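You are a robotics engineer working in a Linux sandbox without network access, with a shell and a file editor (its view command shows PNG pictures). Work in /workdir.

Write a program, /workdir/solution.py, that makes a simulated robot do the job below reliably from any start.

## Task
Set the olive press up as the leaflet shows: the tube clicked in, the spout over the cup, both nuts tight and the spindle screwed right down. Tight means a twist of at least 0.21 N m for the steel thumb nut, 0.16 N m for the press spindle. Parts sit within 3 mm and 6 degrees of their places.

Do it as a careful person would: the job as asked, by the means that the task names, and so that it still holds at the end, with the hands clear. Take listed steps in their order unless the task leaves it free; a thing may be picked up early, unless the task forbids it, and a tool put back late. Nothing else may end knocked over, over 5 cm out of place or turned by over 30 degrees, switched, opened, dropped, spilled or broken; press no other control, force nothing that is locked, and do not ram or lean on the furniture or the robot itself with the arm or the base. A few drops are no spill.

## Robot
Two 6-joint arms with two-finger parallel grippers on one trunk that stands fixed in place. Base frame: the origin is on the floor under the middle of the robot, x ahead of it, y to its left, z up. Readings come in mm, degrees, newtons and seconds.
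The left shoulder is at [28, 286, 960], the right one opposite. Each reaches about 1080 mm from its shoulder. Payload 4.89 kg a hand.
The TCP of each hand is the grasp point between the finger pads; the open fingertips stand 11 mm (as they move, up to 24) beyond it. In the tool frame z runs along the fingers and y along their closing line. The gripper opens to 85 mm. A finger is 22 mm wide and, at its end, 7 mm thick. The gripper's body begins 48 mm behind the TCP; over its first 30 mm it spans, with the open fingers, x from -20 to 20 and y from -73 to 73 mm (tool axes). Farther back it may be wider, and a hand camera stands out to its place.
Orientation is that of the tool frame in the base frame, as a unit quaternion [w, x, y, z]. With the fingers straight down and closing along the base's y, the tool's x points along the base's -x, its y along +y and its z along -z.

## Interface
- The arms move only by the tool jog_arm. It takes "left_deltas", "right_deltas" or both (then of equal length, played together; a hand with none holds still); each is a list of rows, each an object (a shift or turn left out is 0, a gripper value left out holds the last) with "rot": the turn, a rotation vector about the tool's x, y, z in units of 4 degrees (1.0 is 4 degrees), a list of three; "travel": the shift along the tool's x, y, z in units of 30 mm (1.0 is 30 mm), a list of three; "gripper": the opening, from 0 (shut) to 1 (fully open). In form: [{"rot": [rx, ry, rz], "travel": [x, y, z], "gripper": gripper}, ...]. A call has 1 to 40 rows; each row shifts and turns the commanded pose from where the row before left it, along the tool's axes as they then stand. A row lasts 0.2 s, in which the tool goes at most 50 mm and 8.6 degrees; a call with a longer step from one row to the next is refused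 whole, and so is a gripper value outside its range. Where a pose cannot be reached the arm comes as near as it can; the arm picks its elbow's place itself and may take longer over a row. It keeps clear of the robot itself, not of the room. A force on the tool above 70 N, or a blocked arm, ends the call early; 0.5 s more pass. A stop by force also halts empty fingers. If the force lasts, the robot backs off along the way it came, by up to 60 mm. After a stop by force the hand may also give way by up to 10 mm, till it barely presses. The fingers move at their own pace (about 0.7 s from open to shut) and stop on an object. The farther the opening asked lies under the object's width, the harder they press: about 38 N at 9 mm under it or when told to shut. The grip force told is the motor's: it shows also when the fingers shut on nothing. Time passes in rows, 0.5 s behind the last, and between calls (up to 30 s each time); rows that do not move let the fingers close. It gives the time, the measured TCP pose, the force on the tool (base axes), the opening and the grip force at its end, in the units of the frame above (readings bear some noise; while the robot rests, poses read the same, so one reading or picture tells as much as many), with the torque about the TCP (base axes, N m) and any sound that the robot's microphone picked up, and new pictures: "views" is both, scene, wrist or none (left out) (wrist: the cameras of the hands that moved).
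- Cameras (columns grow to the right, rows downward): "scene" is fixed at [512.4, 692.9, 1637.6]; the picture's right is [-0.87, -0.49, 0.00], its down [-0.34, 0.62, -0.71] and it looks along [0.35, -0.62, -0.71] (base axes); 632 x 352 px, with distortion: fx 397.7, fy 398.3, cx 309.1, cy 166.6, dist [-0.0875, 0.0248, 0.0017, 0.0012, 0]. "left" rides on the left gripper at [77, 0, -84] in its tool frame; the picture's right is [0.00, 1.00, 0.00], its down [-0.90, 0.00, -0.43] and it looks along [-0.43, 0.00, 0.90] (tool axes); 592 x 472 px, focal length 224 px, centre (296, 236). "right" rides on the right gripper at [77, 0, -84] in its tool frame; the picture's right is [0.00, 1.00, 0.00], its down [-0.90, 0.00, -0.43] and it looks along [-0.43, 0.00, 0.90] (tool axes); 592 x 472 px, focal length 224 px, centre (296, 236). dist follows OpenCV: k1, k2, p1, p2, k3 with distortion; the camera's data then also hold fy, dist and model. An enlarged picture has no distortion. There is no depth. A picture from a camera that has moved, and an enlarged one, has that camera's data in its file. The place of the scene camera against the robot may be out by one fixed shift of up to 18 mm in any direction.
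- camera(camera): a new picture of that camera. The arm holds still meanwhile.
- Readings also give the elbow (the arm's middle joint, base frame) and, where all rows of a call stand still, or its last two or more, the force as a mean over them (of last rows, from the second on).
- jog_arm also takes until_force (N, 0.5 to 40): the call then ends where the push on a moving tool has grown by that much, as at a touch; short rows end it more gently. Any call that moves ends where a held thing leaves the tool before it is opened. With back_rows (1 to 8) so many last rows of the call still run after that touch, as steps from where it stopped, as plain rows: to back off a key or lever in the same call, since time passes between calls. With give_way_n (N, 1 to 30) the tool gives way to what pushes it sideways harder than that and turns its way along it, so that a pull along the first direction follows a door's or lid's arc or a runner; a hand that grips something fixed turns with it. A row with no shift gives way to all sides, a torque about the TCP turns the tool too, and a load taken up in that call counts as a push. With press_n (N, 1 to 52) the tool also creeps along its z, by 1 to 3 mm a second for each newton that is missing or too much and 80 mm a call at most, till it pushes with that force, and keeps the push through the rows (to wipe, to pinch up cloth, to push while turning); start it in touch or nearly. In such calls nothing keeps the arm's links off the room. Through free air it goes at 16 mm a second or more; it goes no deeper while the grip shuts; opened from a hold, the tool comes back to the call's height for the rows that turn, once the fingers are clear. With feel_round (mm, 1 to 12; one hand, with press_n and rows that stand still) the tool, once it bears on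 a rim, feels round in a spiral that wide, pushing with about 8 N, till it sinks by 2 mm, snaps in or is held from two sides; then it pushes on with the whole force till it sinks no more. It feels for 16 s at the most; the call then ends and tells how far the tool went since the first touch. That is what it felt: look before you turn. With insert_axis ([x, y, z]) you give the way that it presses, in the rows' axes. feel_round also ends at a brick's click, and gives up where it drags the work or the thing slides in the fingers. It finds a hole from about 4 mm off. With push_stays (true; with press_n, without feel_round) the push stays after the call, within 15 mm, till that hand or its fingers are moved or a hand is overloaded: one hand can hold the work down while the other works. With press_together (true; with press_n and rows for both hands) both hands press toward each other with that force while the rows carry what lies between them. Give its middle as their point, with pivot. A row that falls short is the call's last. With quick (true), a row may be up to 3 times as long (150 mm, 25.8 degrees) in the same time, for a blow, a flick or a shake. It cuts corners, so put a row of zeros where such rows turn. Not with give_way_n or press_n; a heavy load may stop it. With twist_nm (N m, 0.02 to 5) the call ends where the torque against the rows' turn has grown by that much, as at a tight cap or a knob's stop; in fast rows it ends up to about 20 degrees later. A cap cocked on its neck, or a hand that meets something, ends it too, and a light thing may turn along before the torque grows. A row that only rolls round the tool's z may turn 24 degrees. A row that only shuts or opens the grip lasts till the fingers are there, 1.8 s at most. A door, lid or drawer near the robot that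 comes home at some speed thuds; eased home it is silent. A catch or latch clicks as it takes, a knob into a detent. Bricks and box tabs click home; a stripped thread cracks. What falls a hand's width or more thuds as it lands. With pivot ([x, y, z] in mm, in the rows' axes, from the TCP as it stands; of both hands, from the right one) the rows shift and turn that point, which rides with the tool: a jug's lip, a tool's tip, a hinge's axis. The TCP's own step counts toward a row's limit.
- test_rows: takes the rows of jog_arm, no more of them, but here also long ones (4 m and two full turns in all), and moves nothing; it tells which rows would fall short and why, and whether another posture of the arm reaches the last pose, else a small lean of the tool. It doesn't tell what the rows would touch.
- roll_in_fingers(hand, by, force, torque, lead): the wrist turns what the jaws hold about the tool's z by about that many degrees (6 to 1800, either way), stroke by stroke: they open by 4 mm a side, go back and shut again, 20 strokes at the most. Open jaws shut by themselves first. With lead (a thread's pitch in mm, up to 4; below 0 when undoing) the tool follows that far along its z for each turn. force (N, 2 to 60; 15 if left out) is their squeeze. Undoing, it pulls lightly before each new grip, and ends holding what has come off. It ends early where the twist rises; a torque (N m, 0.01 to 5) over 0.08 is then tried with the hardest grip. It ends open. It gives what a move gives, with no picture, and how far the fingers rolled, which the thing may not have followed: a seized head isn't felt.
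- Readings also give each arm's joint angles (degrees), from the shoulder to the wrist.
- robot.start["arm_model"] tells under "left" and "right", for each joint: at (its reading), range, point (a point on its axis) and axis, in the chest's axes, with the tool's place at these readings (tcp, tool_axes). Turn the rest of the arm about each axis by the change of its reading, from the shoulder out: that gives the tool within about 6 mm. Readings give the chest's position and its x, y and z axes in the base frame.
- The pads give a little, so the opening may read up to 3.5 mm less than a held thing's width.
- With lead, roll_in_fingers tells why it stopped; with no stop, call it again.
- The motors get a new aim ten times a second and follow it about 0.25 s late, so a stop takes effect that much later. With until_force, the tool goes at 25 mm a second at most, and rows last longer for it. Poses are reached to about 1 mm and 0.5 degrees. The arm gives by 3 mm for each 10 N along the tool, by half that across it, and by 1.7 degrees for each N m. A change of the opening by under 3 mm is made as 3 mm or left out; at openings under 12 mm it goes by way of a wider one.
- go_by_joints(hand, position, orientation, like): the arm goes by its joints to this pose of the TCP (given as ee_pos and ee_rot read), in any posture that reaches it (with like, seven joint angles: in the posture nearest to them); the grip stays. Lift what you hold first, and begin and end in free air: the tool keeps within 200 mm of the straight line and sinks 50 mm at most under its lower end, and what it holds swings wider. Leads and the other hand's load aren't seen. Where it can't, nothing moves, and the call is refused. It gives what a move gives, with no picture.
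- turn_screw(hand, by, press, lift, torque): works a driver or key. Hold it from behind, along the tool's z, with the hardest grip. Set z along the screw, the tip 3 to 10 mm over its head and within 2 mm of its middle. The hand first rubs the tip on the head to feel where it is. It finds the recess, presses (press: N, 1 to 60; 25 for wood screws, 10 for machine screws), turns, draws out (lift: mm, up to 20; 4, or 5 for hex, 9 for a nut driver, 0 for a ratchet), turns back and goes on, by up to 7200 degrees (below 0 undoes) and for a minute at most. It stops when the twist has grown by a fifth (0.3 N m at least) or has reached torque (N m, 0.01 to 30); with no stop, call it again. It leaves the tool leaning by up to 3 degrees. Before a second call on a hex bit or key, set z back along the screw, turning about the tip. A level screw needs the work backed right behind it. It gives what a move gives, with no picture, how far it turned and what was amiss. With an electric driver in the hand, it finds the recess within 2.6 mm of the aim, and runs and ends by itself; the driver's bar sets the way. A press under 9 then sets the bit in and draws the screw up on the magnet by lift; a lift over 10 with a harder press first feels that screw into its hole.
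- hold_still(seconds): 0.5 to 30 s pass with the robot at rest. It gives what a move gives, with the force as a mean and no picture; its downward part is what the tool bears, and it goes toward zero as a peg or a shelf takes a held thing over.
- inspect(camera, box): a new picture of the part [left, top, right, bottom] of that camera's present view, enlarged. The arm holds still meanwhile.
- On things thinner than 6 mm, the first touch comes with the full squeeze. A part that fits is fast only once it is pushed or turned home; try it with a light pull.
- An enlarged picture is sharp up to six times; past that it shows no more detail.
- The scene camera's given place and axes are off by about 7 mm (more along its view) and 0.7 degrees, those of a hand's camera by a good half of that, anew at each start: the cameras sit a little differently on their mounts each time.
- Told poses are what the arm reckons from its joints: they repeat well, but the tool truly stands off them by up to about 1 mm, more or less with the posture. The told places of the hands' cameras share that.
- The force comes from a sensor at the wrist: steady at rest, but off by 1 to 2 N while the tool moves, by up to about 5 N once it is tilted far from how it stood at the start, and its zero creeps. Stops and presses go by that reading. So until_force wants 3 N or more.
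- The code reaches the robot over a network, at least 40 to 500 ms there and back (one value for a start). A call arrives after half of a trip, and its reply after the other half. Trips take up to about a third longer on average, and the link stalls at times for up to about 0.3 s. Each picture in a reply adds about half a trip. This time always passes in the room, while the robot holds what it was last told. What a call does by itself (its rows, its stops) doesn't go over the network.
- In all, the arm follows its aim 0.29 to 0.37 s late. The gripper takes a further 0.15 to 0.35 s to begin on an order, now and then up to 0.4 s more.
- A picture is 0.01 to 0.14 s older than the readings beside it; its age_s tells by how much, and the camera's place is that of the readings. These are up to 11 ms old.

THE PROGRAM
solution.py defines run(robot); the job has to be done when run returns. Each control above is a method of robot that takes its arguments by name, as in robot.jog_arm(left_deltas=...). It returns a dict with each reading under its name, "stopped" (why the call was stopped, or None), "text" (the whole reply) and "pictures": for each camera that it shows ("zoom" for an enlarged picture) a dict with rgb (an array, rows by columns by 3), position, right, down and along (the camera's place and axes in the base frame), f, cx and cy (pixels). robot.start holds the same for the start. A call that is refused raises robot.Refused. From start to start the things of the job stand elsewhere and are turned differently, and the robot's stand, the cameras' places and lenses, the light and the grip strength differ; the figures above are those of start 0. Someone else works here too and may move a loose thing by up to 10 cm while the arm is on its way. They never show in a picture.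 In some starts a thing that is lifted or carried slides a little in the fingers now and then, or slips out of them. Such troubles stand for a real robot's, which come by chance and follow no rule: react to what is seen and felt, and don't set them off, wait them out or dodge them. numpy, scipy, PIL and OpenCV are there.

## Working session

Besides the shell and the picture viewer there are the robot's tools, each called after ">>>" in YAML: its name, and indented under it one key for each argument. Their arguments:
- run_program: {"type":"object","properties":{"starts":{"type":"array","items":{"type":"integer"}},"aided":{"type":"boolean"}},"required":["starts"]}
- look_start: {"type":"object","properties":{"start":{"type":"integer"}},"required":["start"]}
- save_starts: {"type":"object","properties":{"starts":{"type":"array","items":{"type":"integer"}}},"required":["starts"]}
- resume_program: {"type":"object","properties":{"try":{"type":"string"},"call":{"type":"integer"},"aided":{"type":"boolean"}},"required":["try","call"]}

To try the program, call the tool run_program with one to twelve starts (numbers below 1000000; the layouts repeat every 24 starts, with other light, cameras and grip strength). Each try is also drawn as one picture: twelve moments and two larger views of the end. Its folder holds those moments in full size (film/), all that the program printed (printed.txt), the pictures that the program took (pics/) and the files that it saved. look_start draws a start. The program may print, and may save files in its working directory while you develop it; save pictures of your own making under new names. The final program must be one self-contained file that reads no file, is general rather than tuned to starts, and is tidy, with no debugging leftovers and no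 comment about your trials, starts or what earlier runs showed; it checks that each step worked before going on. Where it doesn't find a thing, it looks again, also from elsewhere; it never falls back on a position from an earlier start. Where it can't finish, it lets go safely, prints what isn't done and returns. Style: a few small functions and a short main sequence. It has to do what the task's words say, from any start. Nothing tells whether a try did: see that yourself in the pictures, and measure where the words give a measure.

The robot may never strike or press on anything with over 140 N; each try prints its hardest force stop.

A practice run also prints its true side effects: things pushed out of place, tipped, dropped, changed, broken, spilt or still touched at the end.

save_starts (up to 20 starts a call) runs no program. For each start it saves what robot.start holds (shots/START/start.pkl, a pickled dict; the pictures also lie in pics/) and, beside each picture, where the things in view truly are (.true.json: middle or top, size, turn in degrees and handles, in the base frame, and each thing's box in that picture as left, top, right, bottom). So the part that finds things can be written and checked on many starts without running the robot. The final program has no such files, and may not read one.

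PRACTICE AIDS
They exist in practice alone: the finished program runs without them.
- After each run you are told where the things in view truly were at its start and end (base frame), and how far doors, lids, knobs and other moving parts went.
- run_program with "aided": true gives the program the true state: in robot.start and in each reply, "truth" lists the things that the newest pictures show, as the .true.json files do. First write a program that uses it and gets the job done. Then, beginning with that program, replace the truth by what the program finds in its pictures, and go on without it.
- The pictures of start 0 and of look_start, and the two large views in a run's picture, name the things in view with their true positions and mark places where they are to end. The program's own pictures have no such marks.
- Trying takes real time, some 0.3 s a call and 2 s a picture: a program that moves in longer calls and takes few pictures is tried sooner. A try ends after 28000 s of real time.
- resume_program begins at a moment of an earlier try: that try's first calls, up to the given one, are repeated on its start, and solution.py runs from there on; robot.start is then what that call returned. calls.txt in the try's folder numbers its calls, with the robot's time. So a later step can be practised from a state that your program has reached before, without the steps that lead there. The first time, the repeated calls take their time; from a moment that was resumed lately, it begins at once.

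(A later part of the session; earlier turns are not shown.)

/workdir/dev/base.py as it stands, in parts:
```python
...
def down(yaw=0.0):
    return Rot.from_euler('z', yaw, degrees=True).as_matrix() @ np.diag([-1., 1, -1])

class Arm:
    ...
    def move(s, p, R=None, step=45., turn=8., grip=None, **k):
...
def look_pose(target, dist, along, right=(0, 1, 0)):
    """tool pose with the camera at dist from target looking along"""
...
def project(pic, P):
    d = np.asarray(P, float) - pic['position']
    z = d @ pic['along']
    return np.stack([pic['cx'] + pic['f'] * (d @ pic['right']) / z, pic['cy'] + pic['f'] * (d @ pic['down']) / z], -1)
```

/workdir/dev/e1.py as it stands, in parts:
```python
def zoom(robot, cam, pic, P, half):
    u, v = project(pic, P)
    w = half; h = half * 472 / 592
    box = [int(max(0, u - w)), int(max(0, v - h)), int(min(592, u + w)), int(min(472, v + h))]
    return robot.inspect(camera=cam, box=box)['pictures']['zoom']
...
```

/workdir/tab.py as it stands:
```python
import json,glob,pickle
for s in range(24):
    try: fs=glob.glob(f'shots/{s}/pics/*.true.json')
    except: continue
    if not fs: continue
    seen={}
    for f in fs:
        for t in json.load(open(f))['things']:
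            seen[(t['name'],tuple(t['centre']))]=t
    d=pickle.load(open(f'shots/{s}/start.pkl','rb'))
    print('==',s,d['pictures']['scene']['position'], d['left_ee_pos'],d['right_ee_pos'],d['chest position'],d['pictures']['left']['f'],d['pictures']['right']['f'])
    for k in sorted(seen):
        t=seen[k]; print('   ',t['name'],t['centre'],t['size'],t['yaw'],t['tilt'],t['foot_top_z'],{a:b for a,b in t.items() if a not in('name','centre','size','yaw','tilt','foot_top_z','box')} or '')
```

>>> run_program:
  starts: [0]
  aided: true

```text
start 0: the program ran to its end; ended at 6 s after 12 calls; force stops 0; side effects: none; picture: runs/005_start0/film.png
truly, at the start (base frame, mm): blue tasting cup middle [898.0, 396.0, 763.0], turned -112.0 degrees; spouted oil pan middle [830.0, 234.0, 752.0], turned -97.0 degrees; woven press mat middle [927.0, -250.0, 806.0], turned -16.0 degrees; woven press mat middle [913.0, -300.0, 806.0], turned -16.0 degrees; steel press disc middle [871.0, -450.0, 806.0], turned -16.0 degrees; woven press mat middle [899.0, -350.0, 806.0], turned -16.0 degrees; woven press mat middle [885.0, -400.0, 806.0], turned -16.0 degrees; wooden pressure block middle [708.0, -277.0, 758.0], turned -121.0 degrees; red cross beam middle [1030.0, 297.0, 752.0], turned 66.0 degrees; centre tube middle [692.0, 248.0, 751.0], turned 73.0 degrees; steel thumb nut middle [656.0, -437.0, 748.0], turned -103.0 degrees; steel thumb nut middle [723.0, -400.0, 748.0], turned -131.0 degrees; press spindle middle [727.0, -472.0, 781.0], turned -97.0 degrees
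truly, at the end (base frame, mm): blue tasting cup middle [898.0, 396.0, 763.0], turned -112.0 degrees; spouted oil pan middle [830.0, 234.0, 752.0], turned -97.0 degrees; woven press mat middle [927.0, -250.0, 806.0], turned -16.0 degrees; woven press mat middle [913.0, -300.0, 806.0], turned -16.0 degrees; steel press disc middle [871.0, -450.0, 806.0], turned -16.0 degrees; woven press mat middle [899.0, -350.0, 806.0], turned -16.0 degrees; woven press mat middle [885.0, -400.0, 806.0], turned -16.0 degrees; wooden pressure block middle [708.0, -277.0, 758.0], turned -121.0 degrees; red cross beam middle [1030.0, 297.0, 752.0], turned 66.0 degrees; centre tube middle [692.0, 248.0, 751.0], turned 73.0 degrees; steel thumb nut middle [656.0, -437.0, 748.0], turned -103.0 degrees; steel thumb nut middle [723.0, -400.0, 748.0], turned -131.0 degrees; press spindle middle [727.0, -472.0, 781.0], turned -97.0 degrees; leaflet middle [1163.0, -114.0, 873.0], turned -93.0 degrees; mat rack middle [899.0, -350.0, 761.0], turned -106.0 degrees
right at [ 799.2 -113.7 1100.6] err [-0.8  0.3  0.6] 0.3 [16.4, 26.9, 0.0, 84.1, 155.5, 101.8, 11.7]
right at [ 993.3 -113.4 1023.1] err [1.  0.6 1.1] 0.3 [12.5, 56.1, 0.0, 45.5, 147.2, 98.9, 8.5]
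```

```bash
cd /workdir; ls runs/005_start0/pics; python3 -c "
import cv2,glob,numpy as np
fs=sorted(glob.glob('runs/005_start0/pics/*zoom.png'))
im=[cv2.imread(f)[::-1,::-1] for f in fs]
print([i.shape for i in im])
im=[cv2.resize(i,(592,472)) for i in im]
cv2.imwrite('pics/leaf_all.png',cv2.resize(im[0],None,fx=2,fy=2,interpolation=cv2.INTER_CUBIC))
cv2.imwrite('pics/leaf_grid.png',np.vstack([np.hstack(im[1+3*i:4+3*i]) for i in range(3)]))
"
```

```text
000_left.json
000_left.png
000_right.json
000_right.png
000_scene.json
000_scene.png
002_right.json
002_right.png
003_zoom.json
003_zoom.png
004_zoom.json
004_zoom.png
005_zoom.json
005_zoom.png
006_zoom.json
006_zoom.png
007_zoom.json
007_zoom.png
008_zoom.json
008_zoom.png
009_zoom.json
009_zoom.png
011_zoom.json
011_zoom.png
012_zoom.json
012_zoom.png
013_zoom.json
013_zoom.png
[(472, 592, 3), (472, 592, 3), (472, 592, 3), (472, 592, 3), (472, 592, 3), (472, 592, 3), (472, 592, 3), (472, 592, 3), (472, 592, 3), (472, 592, 3)]
```

View /workdir/pics/leaf_all.png

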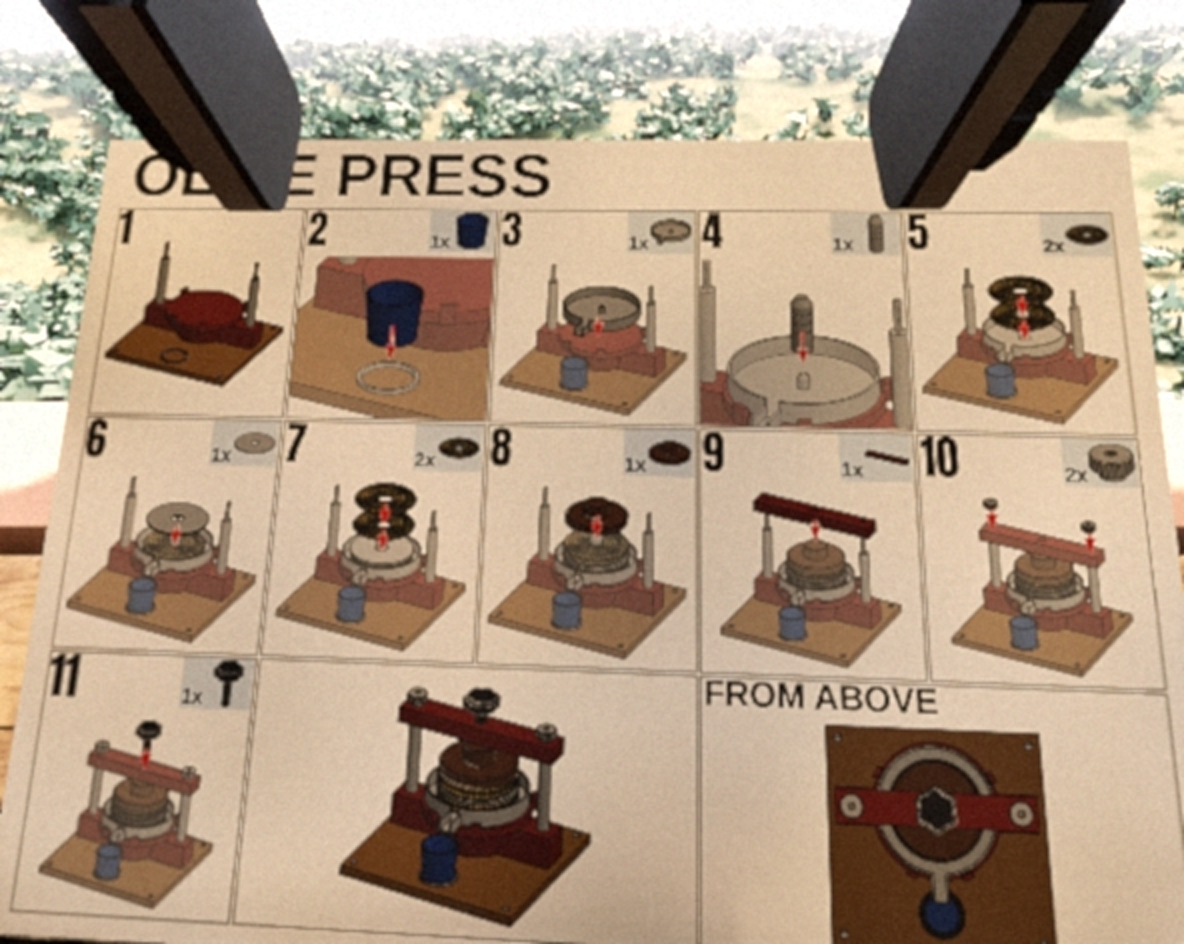

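View /workdir/pics/leaf_grid.png

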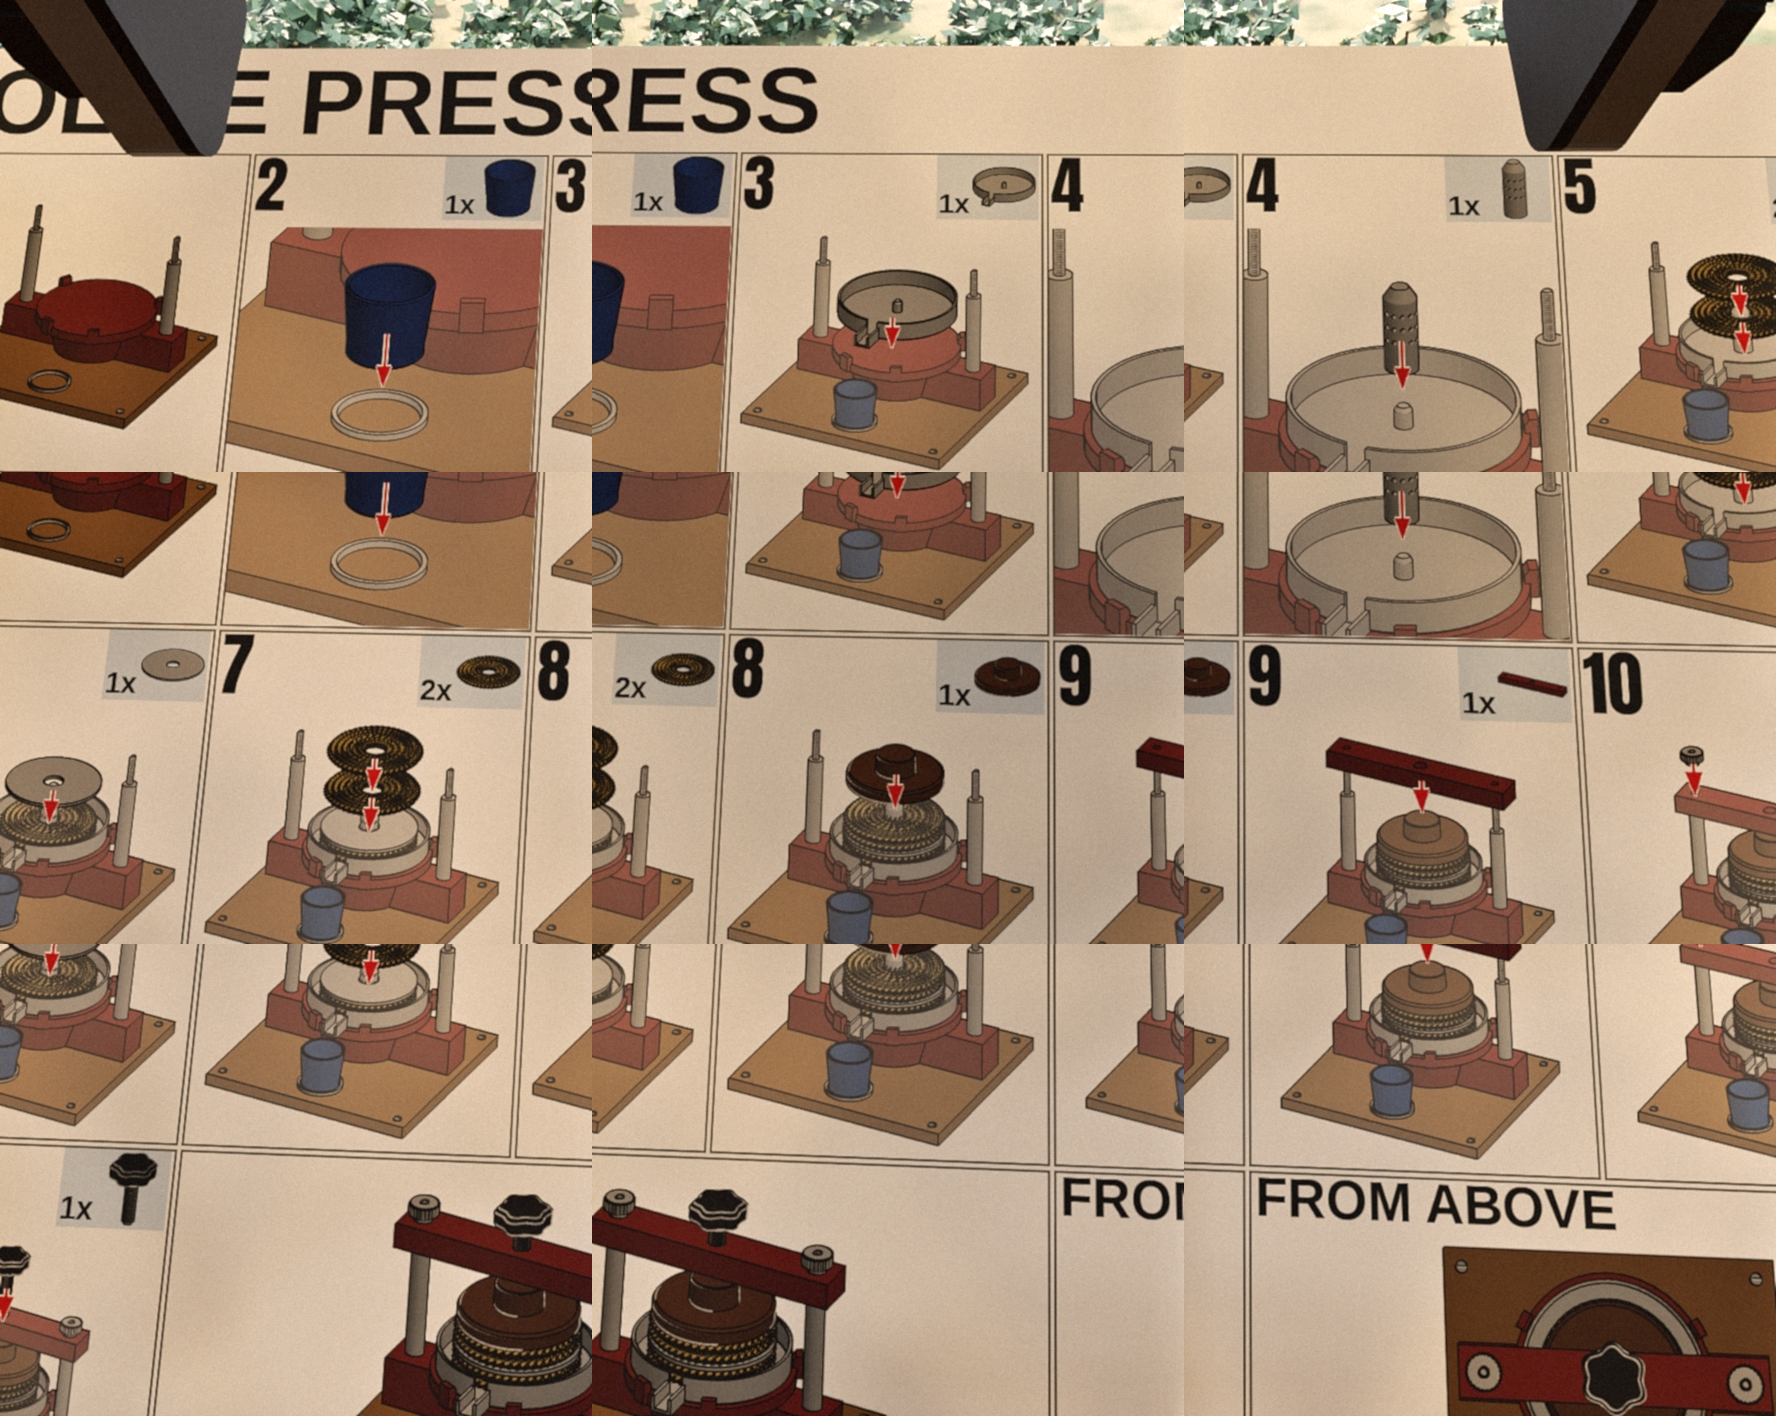

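```bash
cd /workdir; cat > dev/e1.py <<'E'
def zoom(robot, cam, pic, P, half):
    u, v = project(pic, P)
    w = half; h = half * 472 / 592
    box = [int(max(0, u - w)), int(max(0, v - h)), int(min(592, u + w)), int(min(472, v + h))]
    return robot.inspect(camera=cam, box=box)['pictures']['zoom']
def shot(A, name, tgt, dist, along, size, right=(0,1,0)):
    # aim the upper part of the picture at the target
    p, Q = look_pose(tgt, dist, along, right)
    r = A.move(p, Q, views='wrist')
    pic = r['pictures'][A.side]
    z = zoom(A.robot, A.side, pic, tgt, size / dist * 224)
    pickle.dump((pic, z, r.get('truth')), open(name + '.pkl', 'wb'))
def run(robot):
    L = Arm(robot, 'left', robot.start); R = Arm(robot, 'right', robot.start)
    shot(R, 'base_top', [850, -50, 800], 380, [0, 0, -1], 200)
    shot(R, 'base_front', [850, -50, 830], 330, [1, 0, -0.6], 200)
    shot(R, 'rack_top', [900, -350, 800], 350, [0, 0, -1], 170)
    shot(R, 'rack_front', [900, -350, 800], 330, [1, 0, -0.7], 170)
    shot(R, 'small_top', [700, -420, 760], 300, [0, 0, -1], 110)
    shot(R, 'small_front', [700, -420, 760], 280, [1, 0, -0.8], 110)
    shot(R, 'block_front', [708, -277, 760], 280, [1, 0, -0.8], 90)
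    R.move([560, -300, 1130], down())
    shot(L, 'pan_top', [830, 234, 750], 280, [0, 0, -1], 130)
    shot(L, 'pan_front', [830, 234, 750], 280, [1, 0, -0.8], 110)
    shot(L, 'tube_top', [692, 248, 751], 250, [0, 0, -1], 50)
    shot(L, 'beam_top', [1030, 297, 752], 300, [0.2, 0, -1], 150)
    shot(L, 'cup_front', [898, 396, 763], 280, [1, 0, -0.8], 60)
E
cat dev/base.py dev/e1.py > solution.py
```

```text
(no output)
```

>>> run_program:
  starts: [0]
  aided: true

```text
start 0: the program ran to its end; ended at 33 s after 25 calls; force stops 0; side effects: none; picture: runs/006_start0/film.png
truly, at the start (base frame, mm): blue tasting cup middle [898.0, 396.0, 763.0], turned -112.0 degrees; spouted oil pan middle [830.0, 234.0, 752.0], turned -97.0 degrees; woven press mat middle [927.0, -250.0, 806.0], turned -16.0 degrees; woven press mat middle [913.0, -300.0, 806.0], turned -16.0 degrees; steel press disc middle [871.0, -450.0, 806.0], turned -16.0 degrees; woven press mat middle [899.0, -350.0, 806.0], turned -16.0 degrees; woven press mat middle [885.0, -400.0, 806.0], turned -16.0 degrees; wooden pressure block middle [708.0, -277.0, 758.0], turned -121.0 degrees; red cross beam middle [1030.0, 297.0, 752.0], turned 66.0 degrees; centre tube middle [692.0, 248.0, 751.0], turned 73.0 degrees; steel thumb nut middle [656.0, -437.0, 748.0], turned -103.0 degrees; steel thumb nut middle [723.0, -400.0, 748.0], turned -131.0 degrees; press spindle middle [727.0, -472.0, 781.0], turned -97.0 degrees
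truly, at the end (base frame, mm): blue tasting cup middle [898.0, 396.0, 763.0], turned -112.0 degrees; spouted oil pan middle [830.0, 234.0, 752.0], turned -97.0 degrees; woven press mat middle [927.0, -250.0, 806.0], turned -16.0 degrees; woven press mat middle [913.0, -300.0, 806.0], turned -16.0 degrees; steel press disc middle [871.0, -450.0, 806.0], turned -16.0 degrees; woven press mat middle [899.0, -350.0, 806.0], turned -16.0 degrees; woven press mat middle [885.0, -400.0, 806.0], turned -16.0 degrees; wooden pressure block middle [708.0, -277.0, 758.0], turned -121.0 degrees; red cross beam middle [1030.0, 297.0, 752.0], turned 66.0 degrees; centre tube middle [692.0, 248.0, 751.0], turned 73.0 degrees; steel thumb nut middle [656.0, -437.0, 748.0], turned -103.0 degrees; steel thumb nut middle [723.0, -400.0, 748.0], turned -131.0 degrees; press spindle middle [727.0, -472.0, 781.0], turned -97.0 degrees; spindle block middle [727.0, -472.0, 755.0], turned -97.0 degrees
right at [ 760.5 -127.3 1093.3] err [-122.8  -77.3   22.3] 9.2 [11.5, 58.8, 0.0, 5.1, 47.9, 87.0, 11.0]
right at [677. -50. 973.] err [-0.6  0.   0.8] 0.4 [24.7, 25.6, 0.0, 98.3, 154.7, 103.3, 21.2]
right at [ 866.2 -271.4 1022.2] err [-67.1  78.6 -18.8] 15.4 [0.9, 65.9, 0.0, 2.6, 58.4, 89.5, 0.8]
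right at [ 738.4 -349.3  954.4] err [0.4 0.7 0.4] 0.3 [-6.5, 20.9, 0.0, 107.1, 157.5, 86.9, -5.9]
right at [ 732.6 -419.8  951.1] err [-0.7  0.2  0.1] 0.2 [-10.0, 42.7, 0.0, 56.2, 73.5, 94.1, -9.0]
right at [ 587.  -420.   892.5] err [-0.2  0.  -0.3] 0.0 [-18.5, 9.5, 0.0, 133.0, 167.1, 82.1, -16.8]
right at [ 596.3 -276.   892.7] err [ 1.1  1.  -0.1] 0.3 [1.4, 13.5, 0.0, 127.8, 167.0, 90.8, 1.2]
right at [ 558.7 -301.5 1130.1] err [-1.3 -1.5  0.1] 0.5 [-1.8, 0.1, 0.0, 91.9, 92.5, 89.8, -1.9]
left at [826.9 227.4 948.2] err [-36.4  -6.6  27.2] 3.3 [4.0, 70.7, 0.0, 3.1, 51.5, 88.7, 3.6]
left at [716.3 233.8 883. ] err [-0.9 -0.2  0.2] 0.5 [5.3, 27.9, 0.0, 107.0, 160.4, 92.3, 5.2]
left at [725.8 247.6 892.4] err [ 0.5 -0.4  0.4] 0.4 [2.9, 46.4, 0.0, 58.2, 79.2, 88.9, 2.3]
left at [854.  269.3 915.7] err [-171.2  -27.7  -30.1] 6.1 [1.1, 72.8, 0.0, 3.7, 56.1, 89.6, 1.0]
left at [785.9 395.2 896.1] err [ 0.7 -0.8  0.3] 0.2 [-10.1, 30.8, 0.0, 99.5, 155.6, 85.7, -9.3]
```

```bash
cd /workdir; ls runs/006_start0/ ; cat runs/006_start0/printed.txt | tail -3; cat > dev/mont.py <<'E'
import sys,cv2,numpy as np,pickle
def mont(ims,out,cols=2,scale=1.0):
    ims=[cv2.resize(i,None,fx=scale,fy=scale,interpolation=cv2.INTER_CUBIC if scale>1 else cv2.INTER_AREA) if scale!=1 else i for i in ims]
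    h=max(i.shape[0] for i in ims); w=max(i.shape[1] for i in ims)
    rows=(len(ims)+cols-1)//cols
    M=np.zeros((rows*h,cols*w,3),np.uint8)
    for k,i in enumerate(ims):
        if i.ndim==2: i=cv2.cvtColor(i,cv2.COLOR_GRAY2BGR)
        M[k//cols*h:k//cols*h+i.shape[0],k%cols*w:k%cols*w+i.shape[1]]=i
    cv2.imwrite(out,M)
if __name__=='__main__':
    out,cols,scale=sys.argv[1],int(sys.argv[2]),float(sys.argv[3])
    mont([cv2.imread(f) for f in sys.argv[4:]],out,cols,scale)
E
python3 - <<'E'
import pickle,sys,glob
sys.path.insert(0,'dev')
from mont import *
def g(n): 
    f=glob.glob(f'runs/006_start0/**/{n}.pkl',recursive=True)[0]
    return pickle.load(open(f,'rb'))[1]['rgb'][::-1,::-1,::-1].copy()
mont([g(n) for n in ['base_top','base_front','rack_top','rack_front']],'pics/a.png',2,1.4)
mont([g(n) for n in ['small_top','small_front','block_front','cup_front']],'pics/b.png',2,1.2)
mont([g(n) for n in ['pan_top','pan_front','tube_top','beam_top']],'pics/c.png',2,1.2)
E
```

```text
base_front.pkl
base_top.pkl
beam_top.pkl
block_front.pkl
calls.txt
cup_front.pkl
film
film.png
pan_front.pkl
pan_top.pkl
pics
printed.txt
rack_front.pkl
rack_top.pkl
small_front.pkl
small_top.pkl
solution.py
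tube_top.pkl
left at [725.8 247.6 892.4] err [ 0.5 -0.4  0.4] 0.4 [2.9, 46.4, 0.0, 58.2, 79.2, 88.9, 2.3]
left at [854.  269.3 915.7] err [-171.2  -27.7  -30.1] 6.1 [1.1, 72.8, 0.0, 3.7, 56.1, 89.6, 1.0]
left at [785.9 395.2 896.1] err [ 0.7 -0.8  0.3] 0.2 [-10.1, 30.8, 0.0, 99.5, 155.6, 85.7, -9.3]
```

View /workdir/pics/a.png

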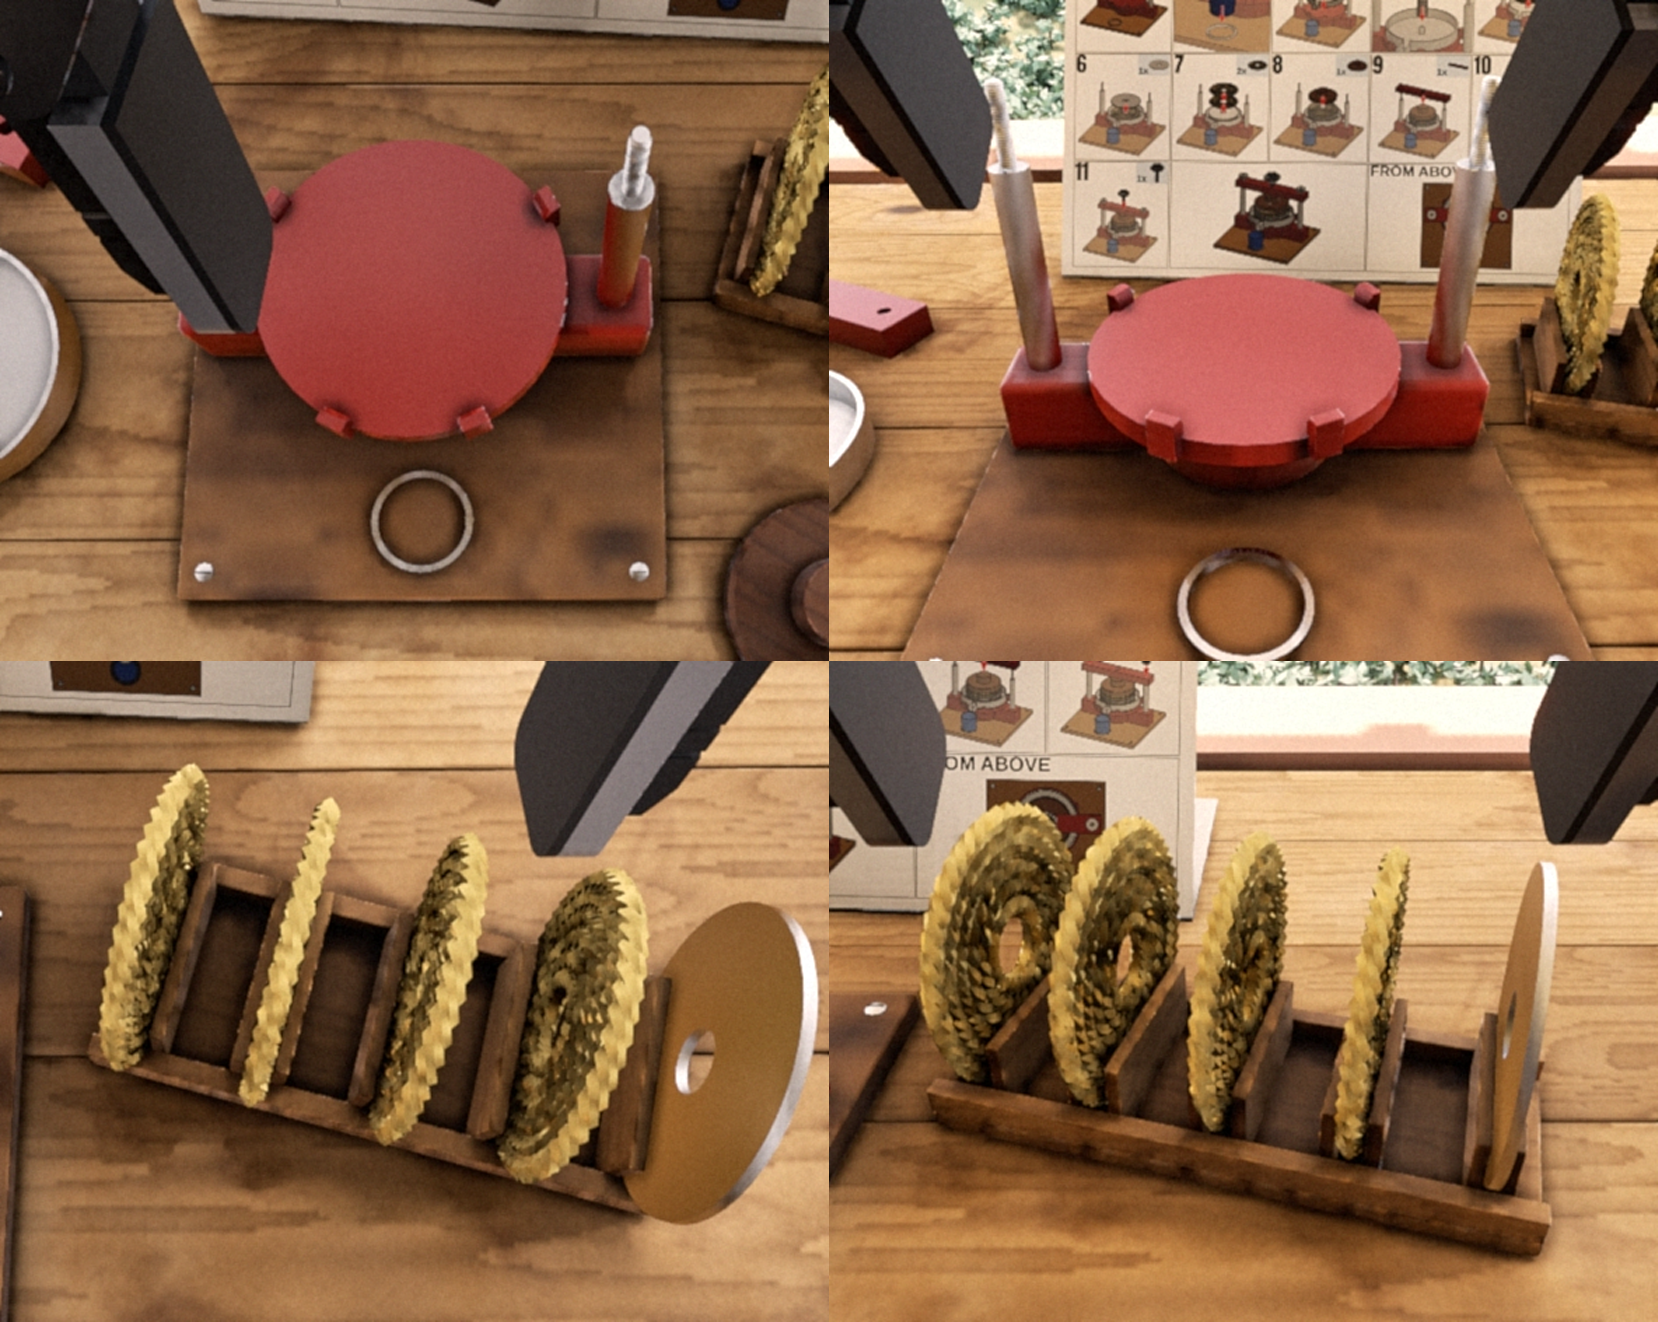

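View /workdir/pics/b.png

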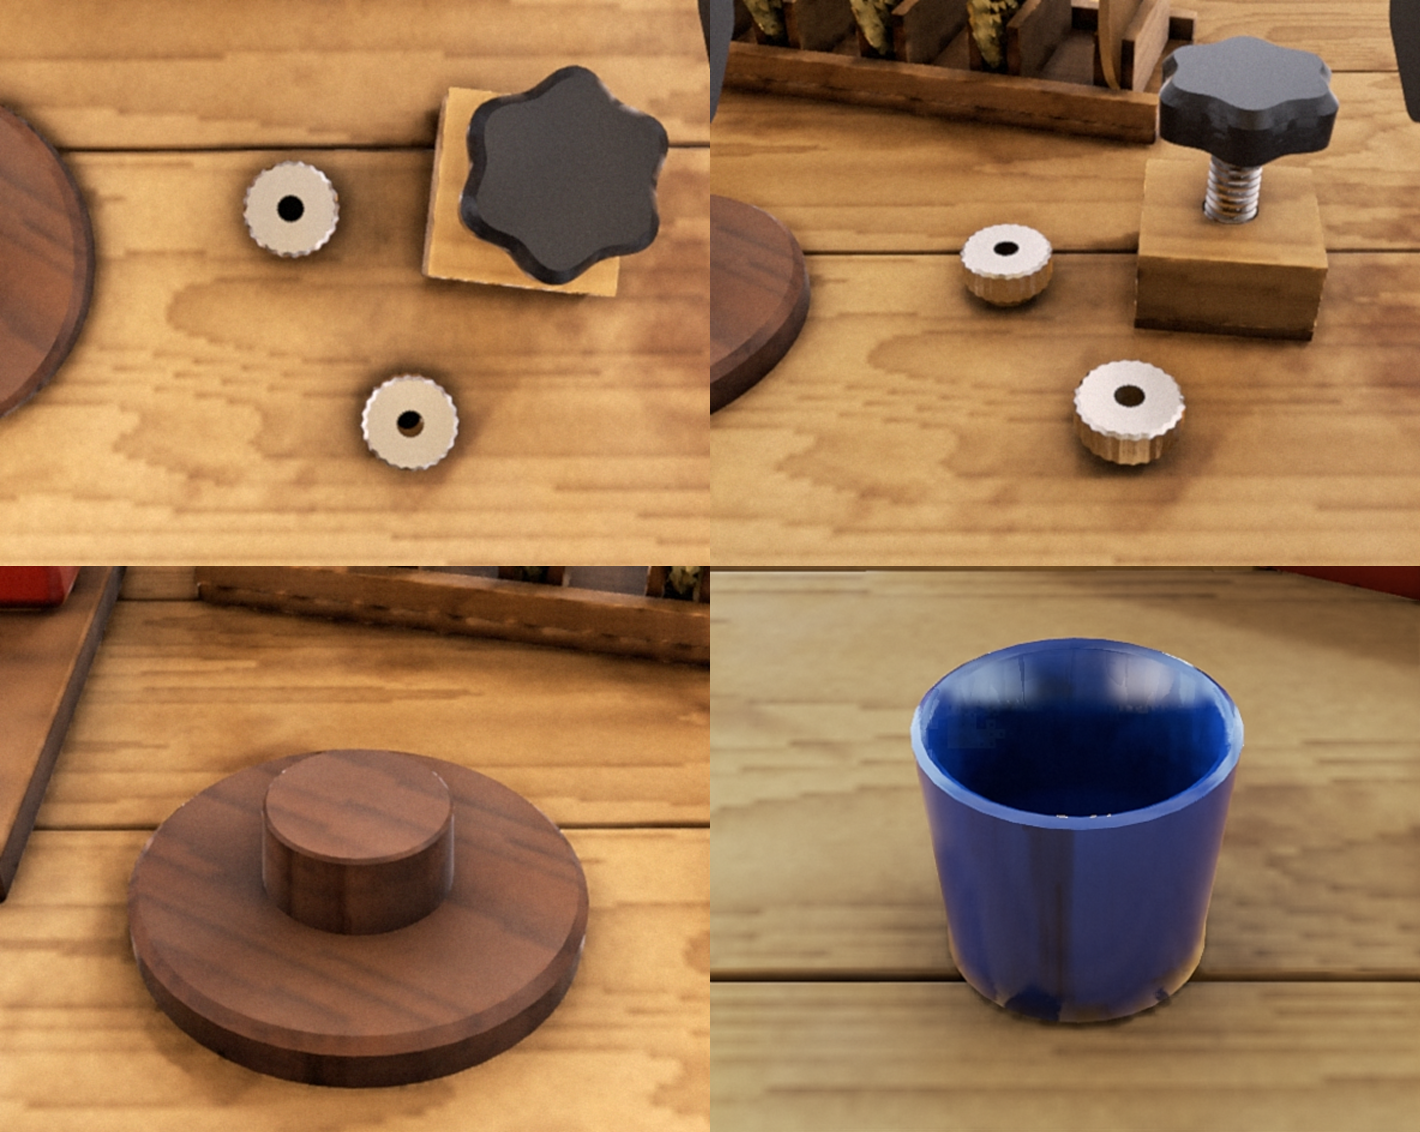

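View /workdir/pics/c.png

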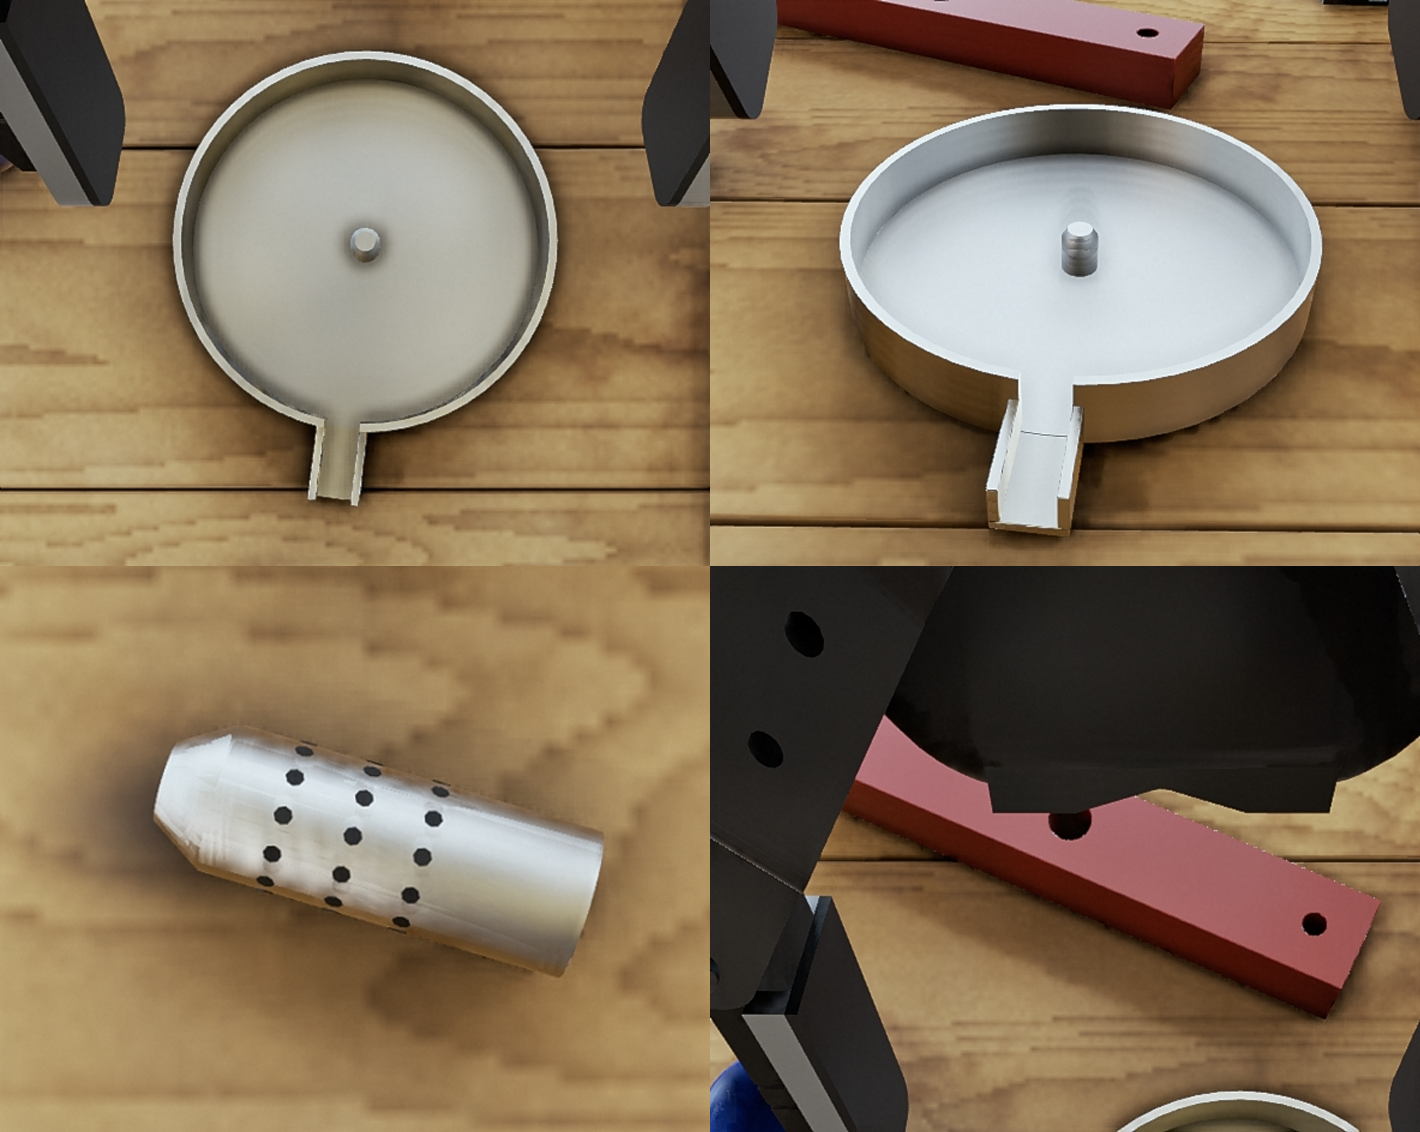

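```bash
cd /workdir; python3 - <<'E'
import pickle,sys,glob,numpy as np
def g(n): return pickle.load(open(f'runs/006_start0/{n}.pkl','rb'))
names=set()
for f in glob.glob('runs/006_start0/*.pkl'):
    for t in pickle.load(open(f,'rb'))[2] or []:
        if t['name'] not in names:
            names.add(t['name']); print({k:v for k,v in t.items() if k!='box'})
def ray(z,u,v,sc,ox,oy):
    u=591-((u-ox+0.5)/sc-0.5); v=471-((v-oy+0.5)/sc-0.5)
    d=z['along']+z['right']*(u-z['cx'])/z['f']+z['down']*(v-z['cy'])/z['f']
    return z['position'],d/np.linalg.norm(d)
def tri(rs):
    A=sum(np.eye(3)-np.outer(d,d) for p,d in rs); b=sum((np.eye(3)-np.outer(d,d))@p for p,d in rs)
    X=np.linalg.solve(A,b); return X.round(1),[round(float(np.linalg.norm(np.cross(X-p,d))),1) for p,d in rs]
T=g('base_top')[1];F=g('base_front')[1]
for n,a,b in [('stud top R',(641,132),(1491,80)),('shoulder R',(632,190),(1476,163)),('post foot R',(617,294),(1446,358)),('ring',(422,522),(1245,604)),('lugFR',(477,415),(1326,414)),('lugFL',(333,417),(1161,414)),('lugBR',(546,194),(1368,288)),('lugBL',(276,195),(1121,290))]:
    print(n,tri([ray(T,*a,1.4,0,0),ray(F,*b,1.4,829,0)]))
E
```

```text
{'name': 'blue tasting cup', 'centre': [898.0, 396.0, 763.0], 'size': [54.0, 54.0, 46.0], 'yaw': -112.0, 'tilt': 0, 'foot_top_z': [740.0, 786.0]}
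{'name': 'spouted oil pan', 'centre': [830.0, 234.0, 752.0], 'size': [150.0, 179.0, 24.0], 'yaw': -97.0, 'tilt': 0, 'foot_top_z': [740.0, 764.0]}
{'name': 'woven press mat', 'centre': [927.0, -250.0, 806.0], 'size': [120.0, 120.0, 10.0], 'yaw': -16.0, 'tilt': 90, 'foot_top_z': [732.0, 879.0]}
{'name': 'steel press disc', 'centre': [871.0, -450.0, 806.0], 'size': [120.0, 120.0, 4.0], 'yaw': -16.0, 'tilt': 90, 'foot_top_z': [732.0, 879.0]}
{'name': 'wooden pressure block', 'centre': [708.0, -277.0, 758.0], 'size': [116.0, 116.0, 36.0], 'yaw': -121.0, 'tilt': 0, 'foot_top_z': [740.0, 776.0]}
{'name': 'red cross beam', 'centre': [1030.0, 297.0, 752.0], 'size': [250.0, 40.0, 24.0], 'yaw': 66.0, 'tilt': 0, 'foot_top_z': [740.0, 764.0]}
{'name': 'centre tube', 'centre': [692.0, 248.0, 751.0], 'size': [22.0, 22.0, 62.0], 'yaw': 73.0, 'tilt': 90, 'foot_top_z': [740.0, 762.0]}
{'name': 'steel thumb nut', 'centre': [656.0, -437.0, 748.0], 'size': [30.0, 30.0, 17.0], 'yaw': -103.0, 'tilt': 0, 'foot_top_z': [740.0, 757.0]}
{'name': 'press spindle', 'centre': [727.0, -472.0, 781.0], 'size': [55.0, 48.0, 73.0], 'yaw': -97.0, 'tilt': 0, 'foot_top_z': [745.0, 818.0]}
{'name': 'spindle block', 'centre': [727.0, -472.0, 755.0], 'size': [56.0, 56.0, 30.0], 'yaw': -97.0, 'tilt': 0, 'foot_top_z': [740.0, 770.0]}
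{'name': 'mat rack', 'centre': [899.0, -350.0, 761.0], 'size': [250.0, 100.0, 42.0], 'yaw': -106.0, 'tilt': 0, 'foot_top_z': [740.0, 782.0]}
{'name': 'leaflet', 'centre': [1163.0, -114.0, 873.0], 'size': [420.0, 193.0, 265.0], 'yaw': -93.0, 'tilt': 0, 'foot_top_z': [740.0, 1005.0]}
stud top R (array([ 871.9, -156.7,  941.3]), [0.6, 0.6])
shoulder R (array([ 869.8, -156.4,  905.5]), [0.2, 0.2])
post foot R (array([ 868.5, -158.5,  799.9]), [0.5, 0.5])
ring (array([751.4, -50.7, 753.3]), [0.3, 0.3])
lugFR (array([798.7, -86.7, 817.1]), [0.4, 0.4])
lugFL (array([797.1, -15.7, 818.4]), [0.7, 0.7])
lugBR (array([ 915.1, -121.7,  817.8]), [1.4, 1.4])
lugBL (array([915.4,  19.9, 816.1]), [0.2, 0.2])
```

```bash
cd /workdir
python3 - <<'E'
import pickle,sys,numpy as np,cv2
sys.path.insert(0,'dev')
from mont import *
from base import project
ims=[]
for s in range(24):
    d=pickle.load(open(f'shots/{s}/start.pkl','rb'))
    ys=np.arange(650,-750,-3.2); xs=np.arange(1150,560,-3.2)
    P=np.stack([*np.meshgrid(xs,ys,indexing='ij'),np.full((len(xs),len(ys)),750.)],-1)
    out=[]
    for c in('left','right'):
        p=d['pictures'][c]; uv=project(p,P).astype(np.float32)
        out.append(cv2.remap(p['rgb'],uv[...,0],uv[...,1],cv2.INTER_LINEAR))
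    k=int((650+50)/3.2)
    im=np.hstack([out[0][:,:k],out[1][:,k:]])[...,::-1].copy()
    cv2.putText(im,str(s),(2,14),0,0.5,(0,255,255),2)
    ims.append(im)
mont(ims,'pics/a.png',4,1)
E
```

```text
(no output)
```

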